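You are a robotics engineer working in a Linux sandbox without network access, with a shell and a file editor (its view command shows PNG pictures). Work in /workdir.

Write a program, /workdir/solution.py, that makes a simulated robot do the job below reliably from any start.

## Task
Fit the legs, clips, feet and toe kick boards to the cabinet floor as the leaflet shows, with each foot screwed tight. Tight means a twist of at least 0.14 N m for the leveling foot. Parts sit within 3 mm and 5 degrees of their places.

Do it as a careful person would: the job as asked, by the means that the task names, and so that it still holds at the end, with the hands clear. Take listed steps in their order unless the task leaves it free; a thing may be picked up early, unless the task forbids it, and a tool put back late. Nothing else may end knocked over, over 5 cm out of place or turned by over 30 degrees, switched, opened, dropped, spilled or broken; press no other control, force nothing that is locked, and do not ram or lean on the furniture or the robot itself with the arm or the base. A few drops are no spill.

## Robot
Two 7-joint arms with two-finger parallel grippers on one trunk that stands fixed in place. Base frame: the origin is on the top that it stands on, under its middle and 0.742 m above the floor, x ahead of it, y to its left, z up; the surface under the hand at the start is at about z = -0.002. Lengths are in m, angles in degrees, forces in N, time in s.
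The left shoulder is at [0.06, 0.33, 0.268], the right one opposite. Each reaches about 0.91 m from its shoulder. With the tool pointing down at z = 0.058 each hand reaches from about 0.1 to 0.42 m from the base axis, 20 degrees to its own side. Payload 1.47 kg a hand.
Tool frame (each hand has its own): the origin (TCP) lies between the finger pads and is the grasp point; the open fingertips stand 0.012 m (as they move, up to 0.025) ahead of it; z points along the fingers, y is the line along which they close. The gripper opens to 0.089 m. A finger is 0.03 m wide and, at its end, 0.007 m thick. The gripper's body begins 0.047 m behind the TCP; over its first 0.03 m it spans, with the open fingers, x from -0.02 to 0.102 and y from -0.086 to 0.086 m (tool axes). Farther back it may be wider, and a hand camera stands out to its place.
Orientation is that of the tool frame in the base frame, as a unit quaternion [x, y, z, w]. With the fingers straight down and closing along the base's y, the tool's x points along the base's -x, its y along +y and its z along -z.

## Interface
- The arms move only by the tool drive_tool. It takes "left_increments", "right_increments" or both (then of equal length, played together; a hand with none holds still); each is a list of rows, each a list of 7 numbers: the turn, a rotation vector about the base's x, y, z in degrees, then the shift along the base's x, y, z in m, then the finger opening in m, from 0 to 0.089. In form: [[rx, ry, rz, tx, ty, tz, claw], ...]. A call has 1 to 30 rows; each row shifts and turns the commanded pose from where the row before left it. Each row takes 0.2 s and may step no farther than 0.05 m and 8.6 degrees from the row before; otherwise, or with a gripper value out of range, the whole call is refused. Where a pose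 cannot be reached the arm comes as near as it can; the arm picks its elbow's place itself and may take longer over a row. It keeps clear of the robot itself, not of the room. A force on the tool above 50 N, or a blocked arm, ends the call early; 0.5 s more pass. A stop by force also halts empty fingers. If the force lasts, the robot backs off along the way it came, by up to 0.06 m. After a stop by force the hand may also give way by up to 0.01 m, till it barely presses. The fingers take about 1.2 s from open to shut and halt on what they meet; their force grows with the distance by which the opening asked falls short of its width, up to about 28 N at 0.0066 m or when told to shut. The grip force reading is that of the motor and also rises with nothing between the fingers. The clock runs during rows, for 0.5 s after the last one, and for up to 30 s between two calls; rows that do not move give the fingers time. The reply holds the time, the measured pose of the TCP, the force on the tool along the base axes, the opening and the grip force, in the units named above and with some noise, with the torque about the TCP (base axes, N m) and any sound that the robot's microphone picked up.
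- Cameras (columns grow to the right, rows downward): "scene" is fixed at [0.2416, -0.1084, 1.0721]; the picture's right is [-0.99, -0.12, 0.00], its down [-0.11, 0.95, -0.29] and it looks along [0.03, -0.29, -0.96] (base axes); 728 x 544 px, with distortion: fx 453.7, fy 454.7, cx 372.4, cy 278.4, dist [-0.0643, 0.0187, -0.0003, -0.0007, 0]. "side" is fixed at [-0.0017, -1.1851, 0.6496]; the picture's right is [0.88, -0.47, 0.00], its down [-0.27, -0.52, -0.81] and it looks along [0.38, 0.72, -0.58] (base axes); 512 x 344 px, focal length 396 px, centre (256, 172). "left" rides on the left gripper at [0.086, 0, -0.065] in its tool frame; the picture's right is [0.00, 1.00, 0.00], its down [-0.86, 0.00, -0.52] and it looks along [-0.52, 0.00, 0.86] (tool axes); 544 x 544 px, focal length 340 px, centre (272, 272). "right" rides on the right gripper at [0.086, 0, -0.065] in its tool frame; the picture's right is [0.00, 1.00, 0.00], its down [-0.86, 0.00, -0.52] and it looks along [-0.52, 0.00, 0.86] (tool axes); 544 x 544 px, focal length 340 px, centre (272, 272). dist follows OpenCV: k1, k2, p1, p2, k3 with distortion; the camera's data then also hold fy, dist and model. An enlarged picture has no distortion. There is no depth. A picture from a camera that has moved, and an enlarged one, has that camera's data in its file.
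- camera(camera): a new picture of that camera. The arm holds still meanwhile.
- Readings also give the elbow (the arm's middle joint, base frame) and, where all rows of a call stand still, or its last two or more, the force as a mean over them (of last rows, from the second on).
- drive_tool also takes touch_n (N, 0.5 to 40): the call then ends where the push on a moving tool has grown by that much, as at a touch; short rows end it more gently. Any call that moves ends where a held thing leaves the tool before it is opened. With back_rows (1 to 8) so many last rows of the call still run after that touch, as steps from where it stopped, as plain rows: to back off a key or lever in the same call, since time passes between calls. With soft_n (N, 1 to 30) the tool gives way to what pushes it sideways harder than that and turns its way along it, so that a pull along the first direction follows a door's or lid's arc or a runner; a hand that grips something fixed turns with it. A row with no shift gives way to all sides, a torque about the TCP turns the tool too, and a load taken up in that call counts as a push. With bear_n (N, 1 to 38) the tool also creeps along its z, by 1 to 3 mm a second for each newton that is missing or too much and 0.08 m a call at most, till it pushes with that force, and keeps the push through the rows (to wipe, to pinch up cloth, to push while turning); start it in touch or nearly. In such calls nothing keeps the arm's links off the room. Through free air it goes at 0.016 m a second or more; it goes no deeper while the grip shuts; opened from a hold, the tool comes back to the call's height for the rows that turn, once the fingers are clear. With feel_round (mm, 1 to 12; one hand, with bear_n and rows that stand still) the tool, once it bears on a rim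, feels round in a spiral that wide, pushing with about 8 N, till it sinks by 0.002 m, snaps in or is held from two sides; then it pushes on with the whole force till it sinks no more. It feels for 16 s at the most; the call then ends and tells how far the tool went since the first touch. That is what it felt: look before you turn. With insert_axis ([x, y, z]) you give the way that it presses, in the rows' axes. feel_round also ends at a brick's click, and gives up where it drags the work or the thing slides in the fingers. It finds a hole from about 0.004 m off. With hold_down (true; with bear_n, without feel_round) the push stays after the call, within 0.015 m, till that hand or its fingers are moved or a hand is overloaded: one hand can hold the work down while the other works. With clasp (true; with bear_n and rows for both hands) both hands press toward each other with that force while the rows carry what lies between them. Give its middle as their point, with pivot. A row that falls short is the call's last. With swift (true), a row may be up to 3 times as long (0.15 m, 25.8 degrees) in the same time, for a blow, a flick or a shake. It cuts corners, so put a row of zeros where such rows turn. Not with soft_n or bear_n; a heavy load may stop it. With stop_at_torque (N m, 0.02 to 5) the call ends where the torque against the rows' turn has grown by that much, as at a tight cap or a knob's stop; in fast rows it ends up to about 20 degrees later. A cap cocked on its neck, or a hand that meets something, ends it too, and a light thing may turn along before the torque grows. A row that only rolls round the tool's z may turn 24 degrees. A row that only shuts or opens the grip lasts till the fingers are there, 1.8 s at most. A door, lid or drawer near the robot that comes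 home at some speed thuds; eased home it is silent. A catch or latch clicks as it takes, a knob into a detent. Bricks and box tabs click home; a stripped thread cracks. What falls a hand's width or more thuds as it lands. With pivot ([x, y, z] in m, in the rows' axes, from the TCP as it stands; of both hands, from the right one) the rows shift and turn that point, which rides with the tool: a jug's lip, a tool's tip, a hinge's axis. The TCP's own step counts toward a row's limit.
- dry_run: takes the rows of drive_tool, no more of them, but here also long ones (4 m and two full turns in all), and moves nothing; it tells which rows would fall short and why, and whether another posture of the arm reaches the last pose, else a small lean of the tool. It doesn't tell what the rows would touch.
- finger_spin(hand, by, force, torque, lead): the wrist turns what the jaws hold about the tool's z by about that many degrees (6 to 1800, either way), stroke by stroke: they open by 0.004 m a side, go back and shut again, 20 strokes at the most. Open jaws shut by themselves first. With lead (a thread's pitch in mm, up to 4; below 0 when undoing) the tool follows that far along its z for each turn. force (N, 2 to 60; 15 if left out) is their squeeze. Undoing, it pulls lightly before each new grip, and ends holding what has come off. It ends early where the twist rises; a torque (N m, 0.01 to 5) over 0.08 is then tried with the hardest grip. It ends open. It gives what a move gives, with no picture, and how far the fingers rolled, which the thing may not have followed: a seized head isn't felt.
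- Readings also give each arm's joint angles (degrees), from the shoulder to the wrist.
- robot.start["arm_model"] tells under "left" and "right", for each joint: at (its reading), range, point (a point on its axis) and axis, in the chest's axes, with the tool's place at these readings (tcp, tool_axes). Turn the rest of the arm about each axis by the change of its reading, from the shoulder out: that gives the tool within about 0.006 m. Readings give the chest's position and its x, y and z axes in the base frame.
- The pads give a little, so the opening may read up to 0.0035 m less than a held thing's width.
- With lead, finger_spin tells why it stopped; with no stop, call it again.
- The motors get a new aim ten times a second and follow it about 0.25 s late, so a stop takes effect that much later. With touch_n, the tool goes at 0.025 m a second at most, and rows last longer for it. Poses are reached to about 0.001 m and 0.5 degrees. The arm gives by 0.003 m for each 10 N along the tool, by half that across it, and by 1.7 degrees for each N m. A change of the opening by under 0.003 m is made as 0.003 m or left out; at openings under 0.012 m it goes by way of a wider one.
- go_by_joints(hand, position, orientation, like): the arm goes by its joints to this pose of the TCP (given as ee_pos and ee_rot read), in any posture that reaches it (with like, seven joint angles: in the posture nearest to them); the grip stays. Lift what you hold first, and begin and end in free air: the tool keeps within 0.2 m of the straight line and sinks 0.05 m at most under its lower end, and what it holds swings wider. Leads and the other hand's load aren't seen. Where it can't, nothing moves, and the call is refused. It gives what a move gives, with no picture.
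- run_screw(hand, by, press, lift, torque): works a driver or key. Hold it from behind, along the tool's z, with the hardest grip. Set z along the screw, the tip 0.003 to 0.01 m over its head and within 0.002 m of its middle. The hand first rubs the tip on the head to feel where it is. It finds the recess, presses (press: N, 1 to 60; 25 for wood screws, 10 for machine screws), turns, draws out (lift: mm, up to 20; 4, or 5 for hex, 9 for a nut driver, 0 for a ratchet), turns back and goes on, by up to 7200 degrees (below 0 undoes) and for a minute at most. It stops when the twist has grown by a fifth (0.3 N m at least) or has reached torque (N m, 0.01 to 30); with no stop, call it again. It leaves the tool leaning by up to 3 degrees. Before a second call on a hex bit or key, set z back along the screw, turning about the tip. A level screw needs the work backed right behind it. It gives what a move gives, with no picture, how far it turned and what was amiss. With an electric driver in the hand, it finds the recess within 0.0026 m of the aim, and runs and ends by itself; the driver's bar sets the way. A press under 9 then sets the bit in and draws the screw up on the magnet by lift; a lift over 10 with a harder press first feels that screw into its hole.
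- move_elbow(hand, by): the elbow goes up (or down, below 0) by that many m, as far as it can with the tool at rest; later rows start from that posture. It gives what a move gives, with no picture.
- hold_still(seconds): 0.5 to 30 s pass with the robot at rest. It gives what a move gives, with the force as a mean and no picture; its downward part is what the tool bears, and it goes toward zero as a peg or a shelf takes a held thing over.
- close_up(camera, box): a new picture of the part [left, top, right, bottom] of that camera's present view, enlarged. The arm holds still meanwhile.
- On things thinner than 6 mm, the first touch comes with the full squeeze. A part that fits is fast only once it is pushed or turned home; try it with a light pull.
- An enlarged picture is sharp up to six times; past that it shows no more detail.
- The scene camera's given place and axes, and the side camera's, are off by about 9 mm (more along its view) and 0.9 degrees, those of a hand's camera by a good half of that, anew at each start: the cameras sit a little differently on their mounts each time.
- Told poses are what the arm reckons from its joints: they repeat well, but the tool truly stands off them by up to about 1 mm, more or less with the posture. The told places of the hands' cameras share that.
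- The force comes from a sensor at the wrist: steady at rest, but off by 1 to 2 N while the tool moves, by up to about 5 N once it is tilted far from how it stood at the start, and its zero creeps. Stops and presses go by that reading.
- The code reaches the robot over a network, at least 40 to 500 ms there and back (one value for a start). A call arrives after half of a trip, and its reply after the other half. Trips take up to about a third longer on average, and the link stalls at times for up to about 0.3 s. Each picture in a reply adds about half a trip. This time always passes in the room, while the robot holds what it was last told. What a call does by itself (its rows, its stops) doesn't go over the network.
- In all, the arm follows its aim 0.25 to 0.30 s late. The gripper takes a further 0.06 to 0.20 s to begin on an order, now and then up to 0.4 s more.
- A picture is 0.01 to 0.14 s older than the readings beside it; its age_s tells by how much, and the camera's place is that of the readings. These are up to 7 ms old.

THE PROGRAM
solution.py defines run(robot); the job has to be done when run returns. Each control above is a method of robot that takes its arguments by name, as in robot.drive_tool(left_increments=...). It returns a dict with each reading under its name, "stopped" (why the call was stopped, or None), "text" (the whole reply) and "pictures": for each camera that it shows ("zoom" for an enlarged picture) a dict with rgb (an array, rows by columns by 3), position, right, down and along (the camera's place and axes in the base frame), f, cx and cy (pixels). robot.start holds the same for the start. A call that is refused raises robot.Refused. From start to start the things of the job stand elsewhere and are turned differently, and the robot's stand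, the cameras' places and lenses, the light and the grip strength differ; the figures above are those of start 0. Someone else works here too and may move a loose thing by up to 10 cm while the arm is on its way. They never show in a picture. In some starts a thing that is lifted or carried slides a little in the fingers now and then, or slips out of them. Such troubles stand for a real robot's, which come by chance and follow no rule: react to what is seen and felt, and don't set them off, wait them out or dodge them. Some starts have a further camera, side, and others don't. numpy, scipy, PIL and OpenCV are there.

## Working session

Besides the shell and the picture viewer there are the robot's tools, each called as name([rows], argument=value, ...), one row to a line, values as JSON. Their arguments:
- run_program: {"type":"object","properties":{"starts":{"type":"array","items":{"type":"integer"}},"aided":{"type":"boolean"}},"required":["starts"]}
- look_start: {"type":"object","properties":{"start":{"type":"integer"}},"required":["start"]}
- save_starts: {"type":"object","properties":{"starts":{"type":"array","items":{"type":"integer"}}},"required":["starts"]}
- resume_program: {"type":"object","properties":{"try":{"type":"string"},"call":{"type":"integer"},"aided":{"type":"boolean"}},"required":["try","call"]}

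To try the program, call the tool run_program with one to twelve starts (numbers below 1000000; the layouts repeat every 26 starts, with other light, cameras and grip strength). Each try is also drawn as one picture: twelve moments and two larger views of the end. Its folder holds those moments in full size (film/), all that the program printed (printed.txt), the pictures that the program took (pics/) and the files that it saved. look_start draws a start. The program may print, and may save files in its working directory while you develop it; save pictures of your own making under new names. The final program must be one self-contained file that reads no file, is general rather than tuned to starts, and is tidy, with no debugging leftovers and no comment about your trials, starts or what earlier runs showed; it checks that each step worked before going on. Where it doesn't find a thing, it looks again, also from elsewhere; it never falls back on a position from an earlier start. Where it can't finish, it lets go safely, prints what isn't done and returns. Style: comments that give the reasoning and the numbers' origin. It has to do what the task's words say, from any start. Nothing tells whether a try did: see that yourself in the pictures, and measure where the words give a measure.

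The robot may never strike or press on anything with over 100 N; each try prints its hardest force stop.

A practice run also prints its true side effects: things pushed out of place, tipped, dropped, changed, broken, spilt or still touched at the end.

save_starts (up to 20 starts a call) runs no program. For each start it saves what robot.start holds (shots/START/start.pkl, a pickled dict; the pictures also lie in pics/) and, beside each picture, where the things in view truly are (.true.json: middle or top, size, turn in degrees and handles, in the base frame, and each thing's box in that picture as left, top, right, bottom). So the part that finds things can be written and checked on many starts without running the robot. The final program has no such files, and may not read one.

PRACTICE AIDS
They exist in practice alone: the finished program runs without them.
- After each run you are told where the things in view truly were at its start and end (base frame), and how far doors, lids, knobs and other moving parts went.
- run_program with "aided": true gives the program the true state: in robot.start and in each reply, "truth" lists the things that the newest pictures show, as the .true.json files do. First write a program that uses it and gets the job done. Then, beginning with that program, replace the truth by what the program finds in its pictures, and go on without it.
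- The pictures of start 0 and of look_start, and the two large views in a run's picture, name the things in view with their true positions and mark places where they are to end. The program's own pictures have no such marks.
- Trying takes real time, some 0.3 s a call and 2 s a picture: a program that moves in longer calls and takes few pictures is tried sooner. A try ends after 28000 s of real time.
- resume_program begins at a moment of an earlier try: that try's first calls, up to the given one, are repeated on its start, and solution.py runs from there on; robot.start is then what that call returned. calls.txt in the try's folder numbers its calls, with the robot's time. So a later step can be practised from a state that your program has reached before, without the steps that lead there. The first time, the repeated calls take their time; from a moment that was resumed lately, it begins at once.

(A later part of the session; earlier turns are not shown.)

```bash
cd /workdir && wc -l src/* dev/*.py && cat src/00_head.py src/10_geometry.py src/20_arm.py src/30_parts.py
```

```text
    26 src/00_head.py
   111 src/10_geometry.py
   155 src/20_arm.py
   201 src/30_parts.py
   294 src/40_vision.py
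   150 src/45_scene.py
   214 src/50_motion.py
   139 src/60_looking.py
   188 src/70_grips.py
   244 src/80_fitting.py
    82 src/90_job.py
     8 dev/build.py
     8 dev/ed.py
    75 dev/h_log.py
    14 dev/h_open.py
    18 dev/h_rest.py
    27 dev/h_self.py
    33 dev/h_survey.py
    22 dev/h_x.py
    42 dev/kin.py
    63 dev/lib0.py
    45 dev/meas.py
    19 dev/mont.py
    29 dev/ov.py
  1824 dev/sol.py
    17 dev/t_dbg.py
    20 dev/t_foot.py
    43 dev/t_plan.py
    21 dev/t_search.py
    11 dev/t_self.py
    23 dev/t_stuck.py
    66 dev/vt.py
  4232 total
"""Fits legs, clips, feet and toe kick boards to the cabinet floor.

Lengths are in mm and angles in degrees; only the calls to the robot are in metres.
A pose is a 4 x 4 matrix.
"""
import functools
import itertools
from collections import namedtuple
from operator import itemgetter

import cv2
import numpy as np
from numpy.linalg import det, inv, norm
from scipy.ndimage import distance_transform_edt
from scipy.sparse.csgraph import dijkstra
from scipy.spatial.transform import Rotation

first = itemgetter(0)


class Setback(Exception):
    """A step did not work; the message says what was seen or felt."""


class Refusal(Setback):
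    """The robot turned a call down, and nothing moved."""
# ---------------------------------------------------------------- geometry

def shift(x=0.0, y=0.0, z=0.0):
    pose = np.eye(4)
    pose[:3, 3] = x, y, z
    return pose


def turn(axis, degrees):
    """A turn about 'x', 'y' or 'z'; an array of angles gives a stack of poses."""
    angle = np.radians(degrees)
    i, j = {'x': (1, 2), 'y': (2, 0), 'z': (0, 1)}[axis]
    pose = np.zeros(np.shape(angle) + (4, 4)) + np.eye(4)
    pose[..., i, i] = pose[..., j, j] = np.cos(angle)
    pose[..., j, i] = np.sin(angle)
    pose[..., i, j] = -np.sin(angle)
    return pose


def down(yaw, lean=0.0):
    """The tool pointing down with its camera toward `yaw`, then leant about its closing axis."""
    return turn('z', yaw) @ turn('x', 180) @ turn('y', lean)


def apply(pose, points):
    return points @ np.swapaxes(pose[..., :3, :3], -1, -2) + pose[..., None, :3, 3]


def moved(pose, step):
    """The pose after a step: a shift, then a rotation vector about its origin, in base axes."""
    after = pose.copy()
    after[:3, 3] += step[:3]
    after[:3, :3] = Rotation.from_rotvec(step[3:], degrees=True).as_matrix() @ pose[:3, :3]
    return after


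def step_to(start, end):
    """The step that `moved` needs to get from one pose to another."""
    rotation = Rotation.from_matrix(end[:3, :3] @ start[:3, :3].T)
    return np.concatenate([end[:3, 3] - start[:3, 3], rotation.as_rotvec(degrees=True)])


def apart(a, b):
    return norm(a[:3, 3] - b[:3, 3])


def heading(pose):
    return np.degrees(np.arctan2(pose[1, 0], pose[0, 0]))


def unit(vectors):
    return vectors / (norm(vectors, axis=-1, keepdims=True) + 1e-9)


class Block(namedtuple('Block', 'pose half round')):
    """A box with these half sizes or, if round, the cylinder along z that fills it."""

    def at(self, pose):
        return Block(pose @ self.pose, self.half, self.round)

    def local(self, points):
        return (points - self.pose[:3, 3]) @ self.pose[:3, :3]

    def distance(self, points):
        """Signed distance of the points from the surface."""
        local = self.local(points)
        out = np.abs(local) - self.half
        if self.round:
            out[..., 1] = norm(local[..., :2], axis=-1) - self.half[0]
            out = out[..., 1:]
        return norm(np.maximum(out, 0), axis=-1) + np.minimum(out.max(-1), 0)

    def hides(self, points, eye, swell):
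        """Which points the block, grown by `swell`, hides from the eye."""
        start = self.local(points)
        ray = self.local(eye) - start + 1e-9
        half = np.maximum(self.half + swell, 0.01)
        enter = (-np.sign(ray) * half - start) / ray
        leave = (np.sign(ray) * half - start) / ray
        if self.round:
            square = (ray[:, :2] ** 2).sum(1)
            nearest = -(start * ray)[:, :2].sum(1) / square
            inside = nearest ** 2 - ((start[:, :2] ** 2).sum(1) - half[0] ** 2) / square
            chord = np.sqrt(np.maximum(inside, 0))
            enter[:, 0], leave[:, 0] = nearest - chord, nearest + chord
        return np.maximum(enter.max(1), 0) < np.minimum(leave.min(1), 1)


def box(length, width, low, high, x=0.0, y=0.0):
    return Block(shift(x, y, (low + high) / 2), np.array([length, width, high - low]) / 2, False)


def cylinder(diameter, low, high, x=0.0, y=0.0):
    return box(diameter, diameter, low, high, x, y)._replace(round=True)


FAR = 60.0  # A clearance above this makes no difference to any choice.


def clearance(centres, radii, blocks):
    """For each set of balls (sets x balls x 3), its least distance from the blocks, up to FAR."""
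    least = np.full(centres.shape[:2], FAR)
    low = centres.min(0) - radii[:, None] - FAR
    high = centres.max(0) + radii[:, None] + FAR
    for block in blocks:
        middle, span = block.pose[:3, 3], np.abs(block.pose[:3, :3]) @ block.half
        near = ((low < middle + span) & (high > middle - span)).all(1)
        if near.any():
            gaps = block.distance(centres[:, near]) - radii[near]
            least[:, near] = np.minimum(least[:, near], gaps)
    return least.min(1)
# ---------------------------------------------------------------- the robot's build

# From each joint to the next, the last to the TCP; the joints turn about z and y by turns.
# These and the ranges (less a few degrees) are those of robot.start["arm_model"].
LINKS = np.array([[0, 0, 0], [0, 0, 0], [0, 0, 293], [52.5, 0, 0], [-77.5, 0, 342.5],
                  [0, 0, 0], [-76, 0, 247]])
LOWEST = np.array([-172, -112, -172, 0, -172, -92, -172])
HIGHEST = np.array([172, 114, 172, 180, 172, 174, 172])
WIDEST = 89.0


def rod(start, end, radius):
    """Balls (x, y, z, radius) that fill a rod with round ends."""
    count = int(norm(np.subtract(end, start)) / radius + 1.99)
    return np.c_[np.linspace(start, end, count), np.full(count, radius)]


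# The shell round each joint's frame, sized from pictures of the arms.
SHELLS = [np.vstack(rods) for rods in (
    [rod((0, 0, -230), (0, 0, 0), 51)],
    [rod((0, 35, 0), (0, 70, 0), 48), rod((0, 70, 37), (0, 70, 110), 48),
     rod((0, 35, 140), (0, 0, 160), 48)],
    [rod((0, 0, -95), (0, 0, -55), 46), rod((26, 0, -27), (52, 0, 0), 46)],
    [rod((0, -70, 0), (-77, -68, 60), 45), rod((-77, -33, 75), (-77, 0, 90), 44),
     rod((-77, 0, 125), (-77, 0, 190), 44)],
    [rod((0, -35, -140), (0, -70, -110), 32), rod((0, -72, -85), (0, -75, -30), 32),
     rod((0, -60, 0), (0, 20, 0), 43)],
    [rod((-38, 0, 0), (-76, 0, -10), 41), rod((-76, 0, 20), (-76, 0, 110), 41)])]


def fingertip(opening):
    """How far the fingertips stand ahead of the TCP: they swing on 54.7 mm links."""
    return np.sqrt(54.7 ** 2 - (opening / 2 - 9.5) ** 2) - 30


def hand_balls(opening):
    """The gripper as balls in the tool frame, sized from the task's text and from pictures."""
    half, tip = opening / 2, fingertip(opening)
    swing = np.arcsin((half - 9.5) / 54.7) + np.radians(22)
    knuckle = np.array([0, np.sin(swing), np.cos(swing)])
    finger = [rod((-11.5, half + 3.5, tip - 3.5), (11.5, half + 3.5, tip - 3.5), 4)]
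    finger += [rod((-9, half + 6.5, tip - back), (9, half + 6.5, tip - back), 7)
               for back in (14, 24, 34)]
    finger += [rod((-6, half + 11, tip - 48), (6, half + 11, tip - 48), 9),
               rod((0, half + 21, tip - 58), (0, 35, -94) + 50 * knuckle, 10),
               rod((0, 35, -94) + 38 * knuckle, (0, 35, -94) + 26 * knuckle, 10)]
    body = [rod((x, -38, -62), (x, 38, -62), 16) for x in (-9, 9)]
    body += [rod((0, -24, -85), (0, 24, -85), 30), rod((0, -20, -120), (0, 20, -120), 32),
             rod((-36, 0, -92), (-36, 0, -106), 22), rod((0, -44, -162), (0, 44, -162), 14),
             rod((39, 0, -121), (78, 0, -93), 9), [[95, 0, -81, 24]]]
    return np.vstack([np.vstack(finger), np.vstack(finger) * [1, -1, 1, 1], *body])


def ball_gap(a, a_radii, b, b_radii):
    """The least gap between two sets of balls, for each of several postures."""
    squares = ((a ** 2).sum(2)[:, :, None] + (b ** 2).sum(2)[:, None]
               - 2 * a @ b.transpose(0, 2, 1))
    return (np.sqrt(np.abs(squares)) - a_radii[:, None] - b_radii).min((1, 2))


class Arm:
    """One arm: its kinematics, and what it was last told."""

    def __init__(self, name, side):
        self.name, self.side = name, side
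        self.shoulder = np.array([60, 330 * side, 268.0])
        # Both arms are built alike, but the left one reads its roll joints the other way round.
        self.signs = np.array([-side, 1, -side, 1, -side, 1, -side])
        self.parked = np.array([95.0 * side, -20, 0, 115, 0, 85, 0])  # High up, out to its side.
        self.opening = WIDEST
        self.held = self.grip = None

    def read(self, reply):
        def reading(key):
            return np.array(reply[f'{self.name}_{key}'], float)
        self.tool = shift(*1000 * reading('ee_pos'))
        self.tool[:3, :3] = Rotation.from_quat(reading('ee_rot')).as_matrix()
        self.joints = reading('joint angles') * self.signs
        self.force, self.torque = reading('force'), reading('torque')
        self.width = 1000 * float(reading('gripper_width'))

    def frames(self, postures):
        """Postures x 7 poses, one for each joint; the last is the tool's."""
        postures = np.atleast_2d(postures) + [0, 0, 0, 0, 0, 0, 180]
        chain = [shift(*self.shoulder)]
        for j, link in enumerate(LINKS):
            chain.append(chain[-1] @ shift(*link) @ turn('zy'[j % 2], postures[:, j]))
        return np.stack(chain[1:], 1)

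    def shells(self, frames, joints=range(6)):
        """Centres and radii of the balls round these joints."""
        centres = [apply(frames[:, j], SHELLS[j][:, :3]) for j in joints]
        return np.concatenate(centres, 1), np.concatenate([SHELLS[j][:, 3] for j in joints])

    def load(self):
        """The hand and what it holds, as balls in the tool frame."""
        balls = hand_balls(self.width)
        if self.held:
            return np.vstack([balls, self.held.kind.balls(inv(self.grip.tool))])
        return balls

    def balls(self):
        """The whole arm where it stands, as balls."""
        centres, radii = self.shells(self.frames(self.joints))
        hand = hand_balls(self.width)
        return np.vstack([np.c_[centres[0], radii],
                          np.c_[apply(self.tool, hand[:, :3]), hand[:, 3]]])

    def postures(self, tool):
        """All postures that reach a pose. With the last joint set, the rest is closed form."""
        q7 = np.arange(-168, 169, 4.0)
        wrist = tool @ turn('z', -q7 - 180) @ shift(*-LINKS[6])
        reach = wrist[:, :3, 3] - self.shoulder
        upper, lower = LINKS[2] + LINKS[3], LINKS[4]
        with np.errstate(invalid='ignore'):
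            bend = np.arccos(((reach ** 2).sum(1) - upper @ upper - lower @ lower)
                             / (2 * norm(upper) * norm(lower)))
            q4 = np.degrees(bend + np.arccos(unit(upper) @ unit(lower)))
            # The line from shoulder to wrist is known in the forearm's frame and in the wrist's;
            # joints 5 and 6 have to turn the one into the other.
            a = turn('y', -q4)[:, :3, :3] @ upper + lower
            b = np.einsum('nji,nj->ni', wrist[:, :3, :3], reach)
            spread = np.arccos(a[:, 2] / np.hypot(b[:, 0], b[:, 2]))
        found = []
        for flip, over in itertools.product((1, -1), repeat=2):
            q6 = np.degrees(flip * spread - np.arctan2(b[:, 0], b[:, 2]))
            c = np.einsum('nij,nj->ni', turn('y', q6)[:, :3, :3], b)
            q5 = np.degrees(np.arctan2(a[:, 1], a[:, 0]) - np.arctan2(c[:, 1], c[:, 0]))
            rest = wrist @ turn('y', -q6) @ turn('z', -q5) @ turn('y', -q4)
            three = np.degrees([np.arctan2(over * rest[:, 1, 2], over * rest[:, 0, 2]),
                                over * np.arccos(np.clip(rest[:, 2, 2], -1, 1)),
                                np.arctan2(over * rest[:, 2, 1], -over * rest[:, 2, 0])])
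            found.append(np.stack([*three, q4, q5, q6, q7], 1))
        found = (np.vstack(found) + 180) % 360 - 180
        return found[((found > LOWEST) & (found < HIGHEST)).all(1)]

    def follow(self, posture, end):
        """The postures on a straight tool move, which drive_tool makes with the least joint
        motion; None where the arm would lose its way (stretched out, or a joint at its stop)."""
        frames = self.frames(posture)[0]
        start = frames[6]
        step = step_to(start, end)
        count = int(max(norm(step[:3]) / 15, norm(step[3:]) / 10)) + 1
        path = [posture]
        for share in [*np.arange(1, count + 1) / count, 1]:
            axes = np.array([frames[j, :3, 2 - j % 2] for j in range(7)])
            levers = (frames[6, :3, 3] - frames[:, :3, 3]) / 1000
            jacobian = np.c_[np.cross(axes, levers), axes].T
            miss = step_to(frames[6], moved(start, share * step))
            change = np.linalg.pinv(jacobian) @ np.r_[np.degrees(miss[:3] / 1000), miss[3:]]
            path.append(path[-1] + change)
            if np.abs(change).max() > 20 or (np.clip(path[-1], LOWEST, HIGHEST) != path[-1]).any():
                return None
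            frames = self.frames(path[-1])[0]
# ---------------------------------------------------------------- the things of the job

def edges_of(block, rounding=0.0, hollow=False):
    """Points on a block's edges: each with the normals of the two faces that meet there, the
    radius by which the edge is rounded, and whether it shows other than as an outline.
    Of a hollow, only the rim round its mouth is given."""
    x, y, z = np.eye(3)
    core = block.half - rounding
    rows = []
    if block.round:
        around = turn('z', np.linspace(0, 360, int(10 + block.half[0]), False))[:, :3, 0]
        for out, up in itertools.product(around, (z,) if hollow else (z, -z)):
            rows.append([*(out + up) * core, *(-out if hollow else out), *up, rounding, 1])
        if not hollow:
            for a, b, height in itertools.product((x, -x), (y, -y), (-0.6, -0.2, 0.2, 0.6)):
                rows.append([*z * core * height, *a, *b, block.half[0], 0])
    else:
        for a, b in itertools.combinations((x, -x, y, -y, -z, z), 2):
            along = np.cross(a, b) * core
            if along.any() and (b is z or not hollow):
                count = int(1.7 * norm(along) ** 0.5)
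                for share in (2 * np.arange(count) + 1) / count - 1:
                    rows.append([*(a + b) * core + 0.93 * share * along,
                                 *(-a if hollow else a), *b, rounding, 1])
    rows = np.array(rows)
    rotation = block.pose[:3, :3].T
    return np.c_[apply(block.pose, rows[:, :3]), rows[:, 3:6] @ rotation,
                 rows[:, 6:9] @ rotation, rows[:, 9:]]


def square_ring(outer, inner, low, high):
    wall = box((outer - inner) / 2, outer, low, high, (outer + inner) / 4)
    return [wall.at(turn('z', angle)) for angle in (0, 90, 180, 270)]


class Kind:
    """The shape and looks of one kind of thing.

    marks: points on its top, by colour.  rests: the ways it can lie, as turns from upright.
    spins: how many turns about its z leave it alike.  twins: moves that leave it nearly alike.
    """

    def __init__(self, name, count, colour, blocks, edges, holes=(), marks=None, rests=(),
                 spins=1, twins=()):
        self.name, self.count, self.colour, self.blocks = name, count, colour, blocks
        self.spins, self.twins = spins, twins
        edges = np.vstack(edges)
        # Where one block carries on another's face there is no edge to be seen.
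        beside = edges[:, :3] + (edges[:, 9:10] + 0.6) * edges[:, 3:6] - 0.3 * edges[:, 6:9]
        self.edges = np.vstack([edges[self.distance(beside) > 0],
                                *[edges_of(hole, hollow=True) for hole in holes]])
        self.skin = np.vstack([edges_of(block)[:, :3] for block in blocks])
        low, high = self.skin.min(0), self.skin.max(0)
        self.middle, self.size = (low + high) / 2, (high - low).max()
        self.rests = [self.resting(rest) for rest in (np.eye(4), *rests)]
        self.layings = [self.resting(rest) for rest in (np.eye(4), *rests) if not rest[2, 3]]
        self.grain = max(3.0, self.size / 55)  # The step of the coarse search.
        # Random points, brought to the surface along the slope of the distance.
        points = np.random.default_rng(0).uniform(low - 2, high + 2, (9000, 3))
        for hole in holes:
            points = points[(hole.distance(points) > 2) | (not hole.round)]
        points = points[np.abs(self.distance(points) - 1) < 1][:400]
        depth = self.distance(points)[:, None]
        normals = unit(self.distance(points[:, None] + 0.01 * np.eye(3)) - depth)
        self.marks = {colour: (points - depth * normals, normals)}
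        for key, at in (marks or {}).items():
            self.marks[key] = np.array(at, float), np.tile([0, 0, 1], (len(at), 1))

    def distance(self, points):
        return np.min([block.distance(points) for block in self.blocks], 0)

    def resting(self, rotation):
        """Its pose when turned like this on a table, with its middle over the origin."""
        x, y, _ = rotation[:3, :3] @ self.middle
        return shift(-x, -y, -(self.skin @ rotation[2, :3]).min()) @ rotation

    def outline(self, pose, eye):
        """The edge points that show from the eye, and the way out across each edge."""
        eye = apply(inv(pose), eye)[0]
        centres, a, b, radii, creases = np.split(self.edges, [3, 6, 9, 10], 1)
        sight = unit(eye - centres)
        faces = sum((normal * sight).sum(1, keepdims=True) > 0 for normal in (a, b))
        across = unit(np.cross(np.cross(a, b), sight))
        across *= np.sign((across * (a + b)).sum(1, keepdims=True) + 1e-9)
        out = np.where(faces == 1, across, unit(a + b))
        points = centres + radii * out
        hidden = self.hides(np.vstack([points + out, centres + (radii + 0.7) * (a + b) * creases]),
                            eye).reshape(2, -1).all(0)
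        shows = ((faces == 1) | (faces * creases == 2))[:, 0] & ~hidden
        return apply(pose, points[shows]), across[shows] @ pose[:3, :3].T

    def tops(self, colour, pose, eye):
        """The marks that face up and show from the eye. Side faces mirror the green mat."""
        points, normals = self.marks[colour]
        points = (points + 0.5 * normals)[normals @ pose[2, :3] > 0.4]
        return apply(pose, points[~self.hides(points, apply(inv(pose), eye)[0])])

    def hides(self, points, eye):
        return np.any([block.hides(points, eye, 0.2) for block in self.blocks], 0)

    def balls(self, pose):
        return np.c_[apply(pose, self.skin[::2]), np.zeros(len(self.skin[::2]))]


# All sizes were measured in close-ups of the parts. Each kind's frame is under its middle when
# it stands upright; the clip's is under the middle of its square.
SOCKETS = [shift(x, y, 21) for x in (-90, 90) for y in (-52.3, 52.3)]
EYE = 33.0  # From the middle of a clip's square to its eye, along x.
PIN = 16.0  # From a board's mid-plane to its pins, along y.


def make_floor():
    panel, plate, socket = box(260, 230, 0, 18), box(68, 50, -3, 0), box(42, 42, 0, 18)
    screws = [cylinder(7, 0, 1, x).at(place) for place in SOCKETS for x in (-28, 28)]
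    blocks = [panel, *[block.at(place) for place in SOCKETS for block in (plate, socket)]]
    marks = {'wood': list(itertools.product((-120, -30, 30, 120), (-105, 0, 105), [18])),
             'black': [place[:3, 3] + [x, y, 9] for place in SOCKETS
                       for x in (-12, 12) for y in (-12, 12)]}
    return Kind('cabinet floor', 1, 'wood', blocks, [edges_of(block) for block in blocks], screws,
                marks, spins=2)


def make_leg():
    bar = box(30, 30, 0, 85)
    return Kind('leg', 4, 'grey', [bar], [edges_of(bar, 1.5)],
                holes=[cylinder(19.5, 84, 85), cylinder(16.5, 60, 84.6)],
                rests=[turn('y', 90)], spins=4, twins=[shift(z=85) @ turn('y', 180)])


def make_clip():
    neck, eye = box(8, 10, 0, 14, 23), cylinder(15.6, 0, 14, EYE)
    edges = [edges_of(block) for block in (box(40.2, 40.2, 0, 14), neck, eye)]
    flip = shift(z=14) @ turn('x', 180)
    holes = [hole.at(side) for side in (np.eye(4), flip)
             for hole in (box(31.2, 31.2, 0, 14), cylinder(8.2, 0, 13.6, EYE))]
    return Kind('clip', 4, 'white', [*square_ring(40.2, 31.2, 0, 14), neck, eye], edges, holes,
                rests=[turn('y', -90), turn('x', 90), turn('x', -90)])


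def make_foot():
    head, stem, tip = cylinder(43.8, 22.5, 35), cylinder(14.6, 3, 22.5), cylinder(9, 0, 3)
    # It can also lie on rim and tip, stand on its rim like a wheel, or lie on its head.
    return Kind('foot', 4, 'black', [head, stem, tip], [edges_of(head, 1), edges_of(stem, 1)],
                rests=[shift(z=5), turn('y', 51), turn('y', 90), turn('y', 180)], spins=24)


def make_board():
    plank = box(260, 12, 0, 90)
    brackets = [box(10, 14.5, 38, 42, x, 13.25) for x in (-90, 90)]
    pins = [cylinder(6, 21, 38, x, PIN) for x in (-90, 90)]
    return Kind('board', 2, 'black', [plank, *brackets, *pins],
                [edges_of(block) for block in (plank, *brackets)],
                rests=[shift(z=5), turn('x', 90)], twins=[shift(12), shift(-12), turn('z', 180)])


def make_holder():
    bar = box(44, 260, 0, 26)
    holes = [cylinder(18, 5, 26, 0, y) for y in (-108, -36, 36, 108)]
    return Kind('foot holder', 1, 'wood', [bar], [edges_of(bar)], holes, spins=2,
                twins=[shift(y=72), shift(y=-72)])


def make_stand():
    rails = [box(150, 15, 0, 17, 0, y) for y in (-14.5, 14.5)]
    return Kind('board stand', 2, 'wood', rails, [edges_of(rail) for rail in rails], spins=2)


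def make_leaflet():
    base = box(420, 193, 0, 3)
    sheet = box(420, 3, 0, 302).at(shift(y=-95, z=1) @ turn('x', -29))
    ribs = [box(4, 96 - y, 0, 1.6 * (y + 96), x, (96 + y) / 2)
            for x in (-140, 140) for y in (-50, 0, 30)]
    return Kind('leaflet', 4, 'white', [base, sheet, *ribs], [edges_of(base), edges_of(sheet)],
                twins=[shift(25), shift(-25)])


FLOOR, LEG, CLIP, FOOT, BOARD = make_floor(), make_leg(), make_clip(), make_foot(), make_board()
HOLDER, STAND, LEAFLET = make_holder(), make_stand(), make_leaflet()

# Where the leaflet puts each part, in the cabinet floor's frame and in the leaflet's order: the
# clips lie on the sockets with their eyes to the long edges, and the boards' pins drop into these.
SEATS = {LEG: SOCKETS,
         CLIP: [place @ shift(z=18) @ turn('z', 90 * np.sign(place[1, 3])) for place in SOCKETS],
         FOOT: [place @ shift(z=65) for place in SOCKETS],
         BOARD: [turn('z', side) @ shift(0, -52.3 - EYE - PIN, 18) for side in (0, 180)]}
# How far above its seat each part meets the mouth of socket, leg or eye.
ENTRY = {LEG: 18, CLIP: 67, FOOT: 20, BOARD: 14}


class Thing:
    def __init__(self, kind, pose):
        self.kind, self.pose = kind, pose
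        self.seat = None  # Once it is set in: its place in the cabinet floor's frame.
        self.home = False  # Whether it was felt to be right down, or tight.
        self.tries = []  # The arms and grips that were used on it, so that others get a turn.

    def blocks(self):
        return [block.at(self.pose) for block in self.kind.blocks]

    def middle(self):
        return apply(self.pose, self.kind.middle)[0]
```

```bash
cd /workdir && cat src/50_motion.py
```

```text
# ---------------------------------------------------------------- moving

# The least clearances. The tool reaches a pose to 1 mm and things are located to about 1 mm; the
# elbow gets only to within some degrees of the posture asked; and the robot refuses to bring a
# hand any nearer to its own links.
HAND_ROOM, ARM_ROOM, SELF_ROOM = 2.5, 15.0, 12.0
TRAVEL_ROOM = 22.0  # Extra on long moves, which cut corners.
# The arms' columns as the robot reckons them, sized from where dry_run refuses to go.
COLUMNS = [cylinder(*size, 60, y) for y in (-330, 330)
           for size in ((116, 0, 300), (143, 34, 100), (126, 100, 160))]


class Mover:
    """Moves the arms clear of the things in the scene; the robot itself doesn't."""

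    def __init__(self, robot, scene):
        self.robot, self.scene = robot, scene
        self.arms = [Arm('right', -1), Arm('left', 1)]
        self.busy = self.arms[0]  # The one that moved last.
        self.random = np.random.default_rng(0)
        for arm in self.arms:
            arm.read(robot.start)

    def other(self, arm):
        return self.arms[arm is self.arms[0]]

    def call(self, control, **arguments):
        try:
            reply = getattr(self.robot, control)(**arguments)
        except self.robot.Refused as refusal:
            raise Refusal(f'{control} was refused: {refusal}') from None
        for arm in self.arms if 'left_ee_pos' in reply else ():
            arm.read(reply)
        for arm in self.arms:
            if arm.held and arm.width < arm.grip.width / 2:
                lost, arm.held = arm.held, None
                self.scene.things.remove(lost)
                raise Setback(f'a {lost.kind.name} slipped out of the fingers')
        return reply

    def drive(self, arm, *ends, pace=25.0, swing=8.0, **guards):
        """Straight tool moves through these poses, `pace` mm or `swing` degrees a row at most.
        Returns whether one of the guards (options of drive_tool) ended them."""
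        rows = []
        for start, end in zip((arm.tool, *ends), ends):
            step = step_to(start, end)
            count = int(max(norm(step[:3]) / pace, norm(step[3:]) / swing) - 1e-6) + 1
            rows += [np.r_[step[3:] / count, step[:3] / count / 1000, arm.opening / 1000]] * count
        for i in range(0, len(rows), 30):
            increments = {f'{arm.name}_increments': np.round(rows[i:i + 30], 6).tolist()}
            stopped = self.call('drive_tool', **increments, **guards)['stopped']
            if stopped and not guards:
                raise Setback(stopped)
            if stopped:
                return True
        return False

    def rise(self, arm, height, **options):
        return self.drive(arm, shift(z=height) @ arm.tool, **options)

    def lift_clear(self, arm):
        """Goes straight up till the hand and its load are above all things on the table."""
        height = self.scene.table + 150 - apply(arm.tool, arm.load()[:, :3])[:, 2].min()
        if self.room(arm, arm.joints, arm.load(), self.scene.unseen) < 0:
            height = max(height, 60)
        if height > 0:
            self.rise(arm, height, pace=12)

    def roll(self, arm, angle, **options):
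        """Turns the tool about the upright through it, anticlockwise from above."""
        count = int(np.ceil(abs(angle) / options['swing']))
        return self.drive(arm, *[moved(arm.tool, [0, 0, 0, 0, 0, angle * (i + 1) / count])
                                 for i in range(count)], **options)

    def fingers(self, arm, opening):
        arm.opening = opening
        self.drive(arm, arm.tool)

    def room(self, arm, postures, balls, blocks):
        """For each posture, the clearance to spare with these balls in the hand."""
        frames = arm.frames(postures)
        hand = apply(frames[:, 6], balls[:, :3]), balls[:, 3]
        other = self.other(arm)
        there, other_balls = other.frames(other.joints), hand_balls(WIDEST)[::3]
        other_hand = apply(there[:, 6], other_balls[:, :3]), other_balls[:, 3]
        links = arm.shells(frames, range(1, 6))
        wrist, shoulder = arm.shells(frames, (4, 5)), arm.shells(frames, (0, 1))
        own = np.min([clearance(*hand, COLUMNS),
                      ball_gap(*hand, *arm.shells(frames, range(1, 5))),
                      ball_gap(*wrist, *shoulder) - SELF_ROOM,
                      ball_gap(*hand, *other.shells(there)),
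                      ball_gap(*links, *other.shells(there)) - ARM_ROOM,
                      ball_gap(*links, *other_hand) - FAR], 0)
        return np.min([own - SELF_ROOM, clearance(*links, blocks) - ARM_ROOM,
                       clearance(*hand, blocks) - HAND_ROOM], 0)

    def room_to(self, arm, tool):
        """The clearance to spare at the end of a straight move from where the arm is."""
        path = arm.follow(arm.joints, tool)
        if path is None:
            return -FAR
        return self.room(arm, path[-1], hand_balls(arm.width), self.scene.obstacles(arm.held))[0]

    def reach(self, arm, poses, balls, blocks):
        """A joint path for a straight move from the first pose to the last, and the clearance that
        it has to spare; or None. It is worked out backward, since the end is the tight part."""
        postures = arm.postures(poses[-1])
        # With joints 3 and 5 near zero the elbow is up and the wrist far from its stops.
        strain = (np.abs(postures) @ [0.05, 0, 0.3, 0, 0.1, 0, 0]
                  + np.maximum(np.abs(postures[:, [3, 6]]) - [172, 150], 0) @ [3, 1])
        for batch in np.array_split(np.argsort(strain), len(strain) // 50 + 1):
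            room = self.room(arm, postures[batch], balls, blocks) if len(batch) else batch
            order = np.argsort(strain[batch] - 2 * np.minimum(room, TRAVEL_ROOM))
            for posture in postures[batch[order[room[order] >= 0]]][:20:4]:
                path = arm.follow(posture, poses[0])
                spare = -1 if path is None else self.room(arm, path, balls, blocks).min()
                if spare >= 0:
                    return path[::-1], spare
        return None

    def route(self, arm, goal, straight):
        """The postures to pass on the way to `goal`: none if it may go `straight` and can, else the
        shortest clear chain through random ones round both ends, most with the hand higher up."""
        balls = arm.load()
        lowest = apply(arm.frames([arm.joints, goal])[:, 6], balls[:, :3])[..., 2].min()
        blocks = self.scene.skyline(arm.held, top=lowest - TRAVEL_ROOM)
        start = arm.joints
        nodes = start + self.random.choice([0, 0.5, 1], (240, 1)) * (goal - start)
        nodes += (self.random.normal([0, -15, 0, -25, 0, 35, 0], [20, 20, 10, 25, 20, 25, 40],
                                     nodes.shape) * self.random.uniform(0.2, 1.2, (240, 1)))
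        nodes = np.clip(nodes, LOWEST + 10, HIGHEST - 10)
        downward = arm.frames(nodes)[:, 6, 2, 2] < -0.5
        ends = self.room(arm, [start, goal], balls, blocks)

        def clear(a, b):
            way = np.linspace(a, b, int(np.abs(b - a).max() / 3) + 2)
            # A tight end is left gradually: a quarter mm more for each degree away from it.
            needed = [spare - 3 + np.abs(way - end).max(1) / 4
                      for end, spare in zip((start, goal), ends)]
            return (self.room(arm, way, balls, blocks)
                    >= np.minimum(np.min(needed, 0), TRAVEL_ROOM)).all()

        if straight and clear(start, goal):
            return [goal]
        roomy = self.room(arm, nodes, balls, blocks) > min(TRAVEL_ROOM, ends.min() + 10)
        nodes = np.vstack([start, goal, nodes[downward & roomy]])
        # A stop on the way takes as long as 40 degrees of travel.
        costs = np.abs(nodes[:, None] - nodes).max(2) + 40
        costs[0, 1] = costs[1, 0] = np.inf
        checked = set()
        while len(checked) < 400:
            before = dijkstra(costs, indices=1, return_predecessors=True)[1]
            chain = [0]
            while chain[-1] > 1 or len(chain) == 1:
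                chain.append(before[chain[-1]])
            if chain[-1] < 0:
                break
            for a, b in zip(chain, chain[1:]):
                if (a, b) not in checked:
                    checked.add((a, b))
                    if not clear(nodes[a], nodes[b]):
                        costs[a, b] = costs[b, a] = np.inf
                        break
            else:
                return list(nodes[chain[1:]])
        return None

    def swing_through(self, arm, stops):
        """Goes by the joints through these postures; False if the robot refuses one."""
        while stops:
            tools = arm.frames(np.linspace(arm.joints, stops[0], 9))[:, 6]
            way = tools[:, :3, 3]
            # go_by_joints takes another way if the tool strays 200 mm or sags 50 mm on this one.
            strays = norm(np.cross(way - way[0], unit(way[-1] - way[0])), axis=1).max()
            if strays > 150 or way[:, 2].min() < way[[0, -1], 2].min() - 35:
                stops.insert(0, (arm.joints + stops[0]) / 2)
                continue
            try:
                reply = self.call(
                    'go_by_joints', hand=arm.name, position=(way[-1] / 1000).tolist(),
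                    orientation=Rotation.from_matrix(tools[-1, :3, :3]).as_quat().tolist(),
                    like=(stops.pop(0) * arm.signs).tolist())
            except Refusal:
                return False
            if reply['stopped']:
                raise Setback(reply['stopped'])
        return True

    def travel(self, arm, goal):
        """Brings an arm to a posture, with whatever its hand holds. The arms take turns."""
        if goal is not arm.parked:
            self.park(self.other(arm))
        self.busy = arm
        for attempt in range(6):
            stops = self.route(arm, goal, straight=not attempt)
            if stops and self.swing_through(arm, stops):
                self.call('hold_still', seconds=0.5)  # The arm is not quite at rest yet.
                return
        raise Setback(f'the {arm.name} arm has no clear way')

    def park(self, arm):
        if apart(arm.tool, arm.frames(arm.parked)[0, 6]) > 20:
            self.travel(arm, arm.parked)

    def roll_room(self, arm, posture, way, balls, blocks):
        """How many degrees the tool can roll from this posture; `way` is 1 or -1."""
        tool, postures = arm.frames(posture)[0, 6], [posture]
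        for angle in range(10, 330, 10):
            path = arm.follow(postures[-1], moved(tool, [0, 0, 0, 0, 0, way * angle]))
            if path is None:
                break
            postures.append(path[-1])
        room = self.room(arm, postures, balls, blocks)
        return 10 * int(np.argmin(np.r_[room[1:] >= min(room[0], 0), False]))
```

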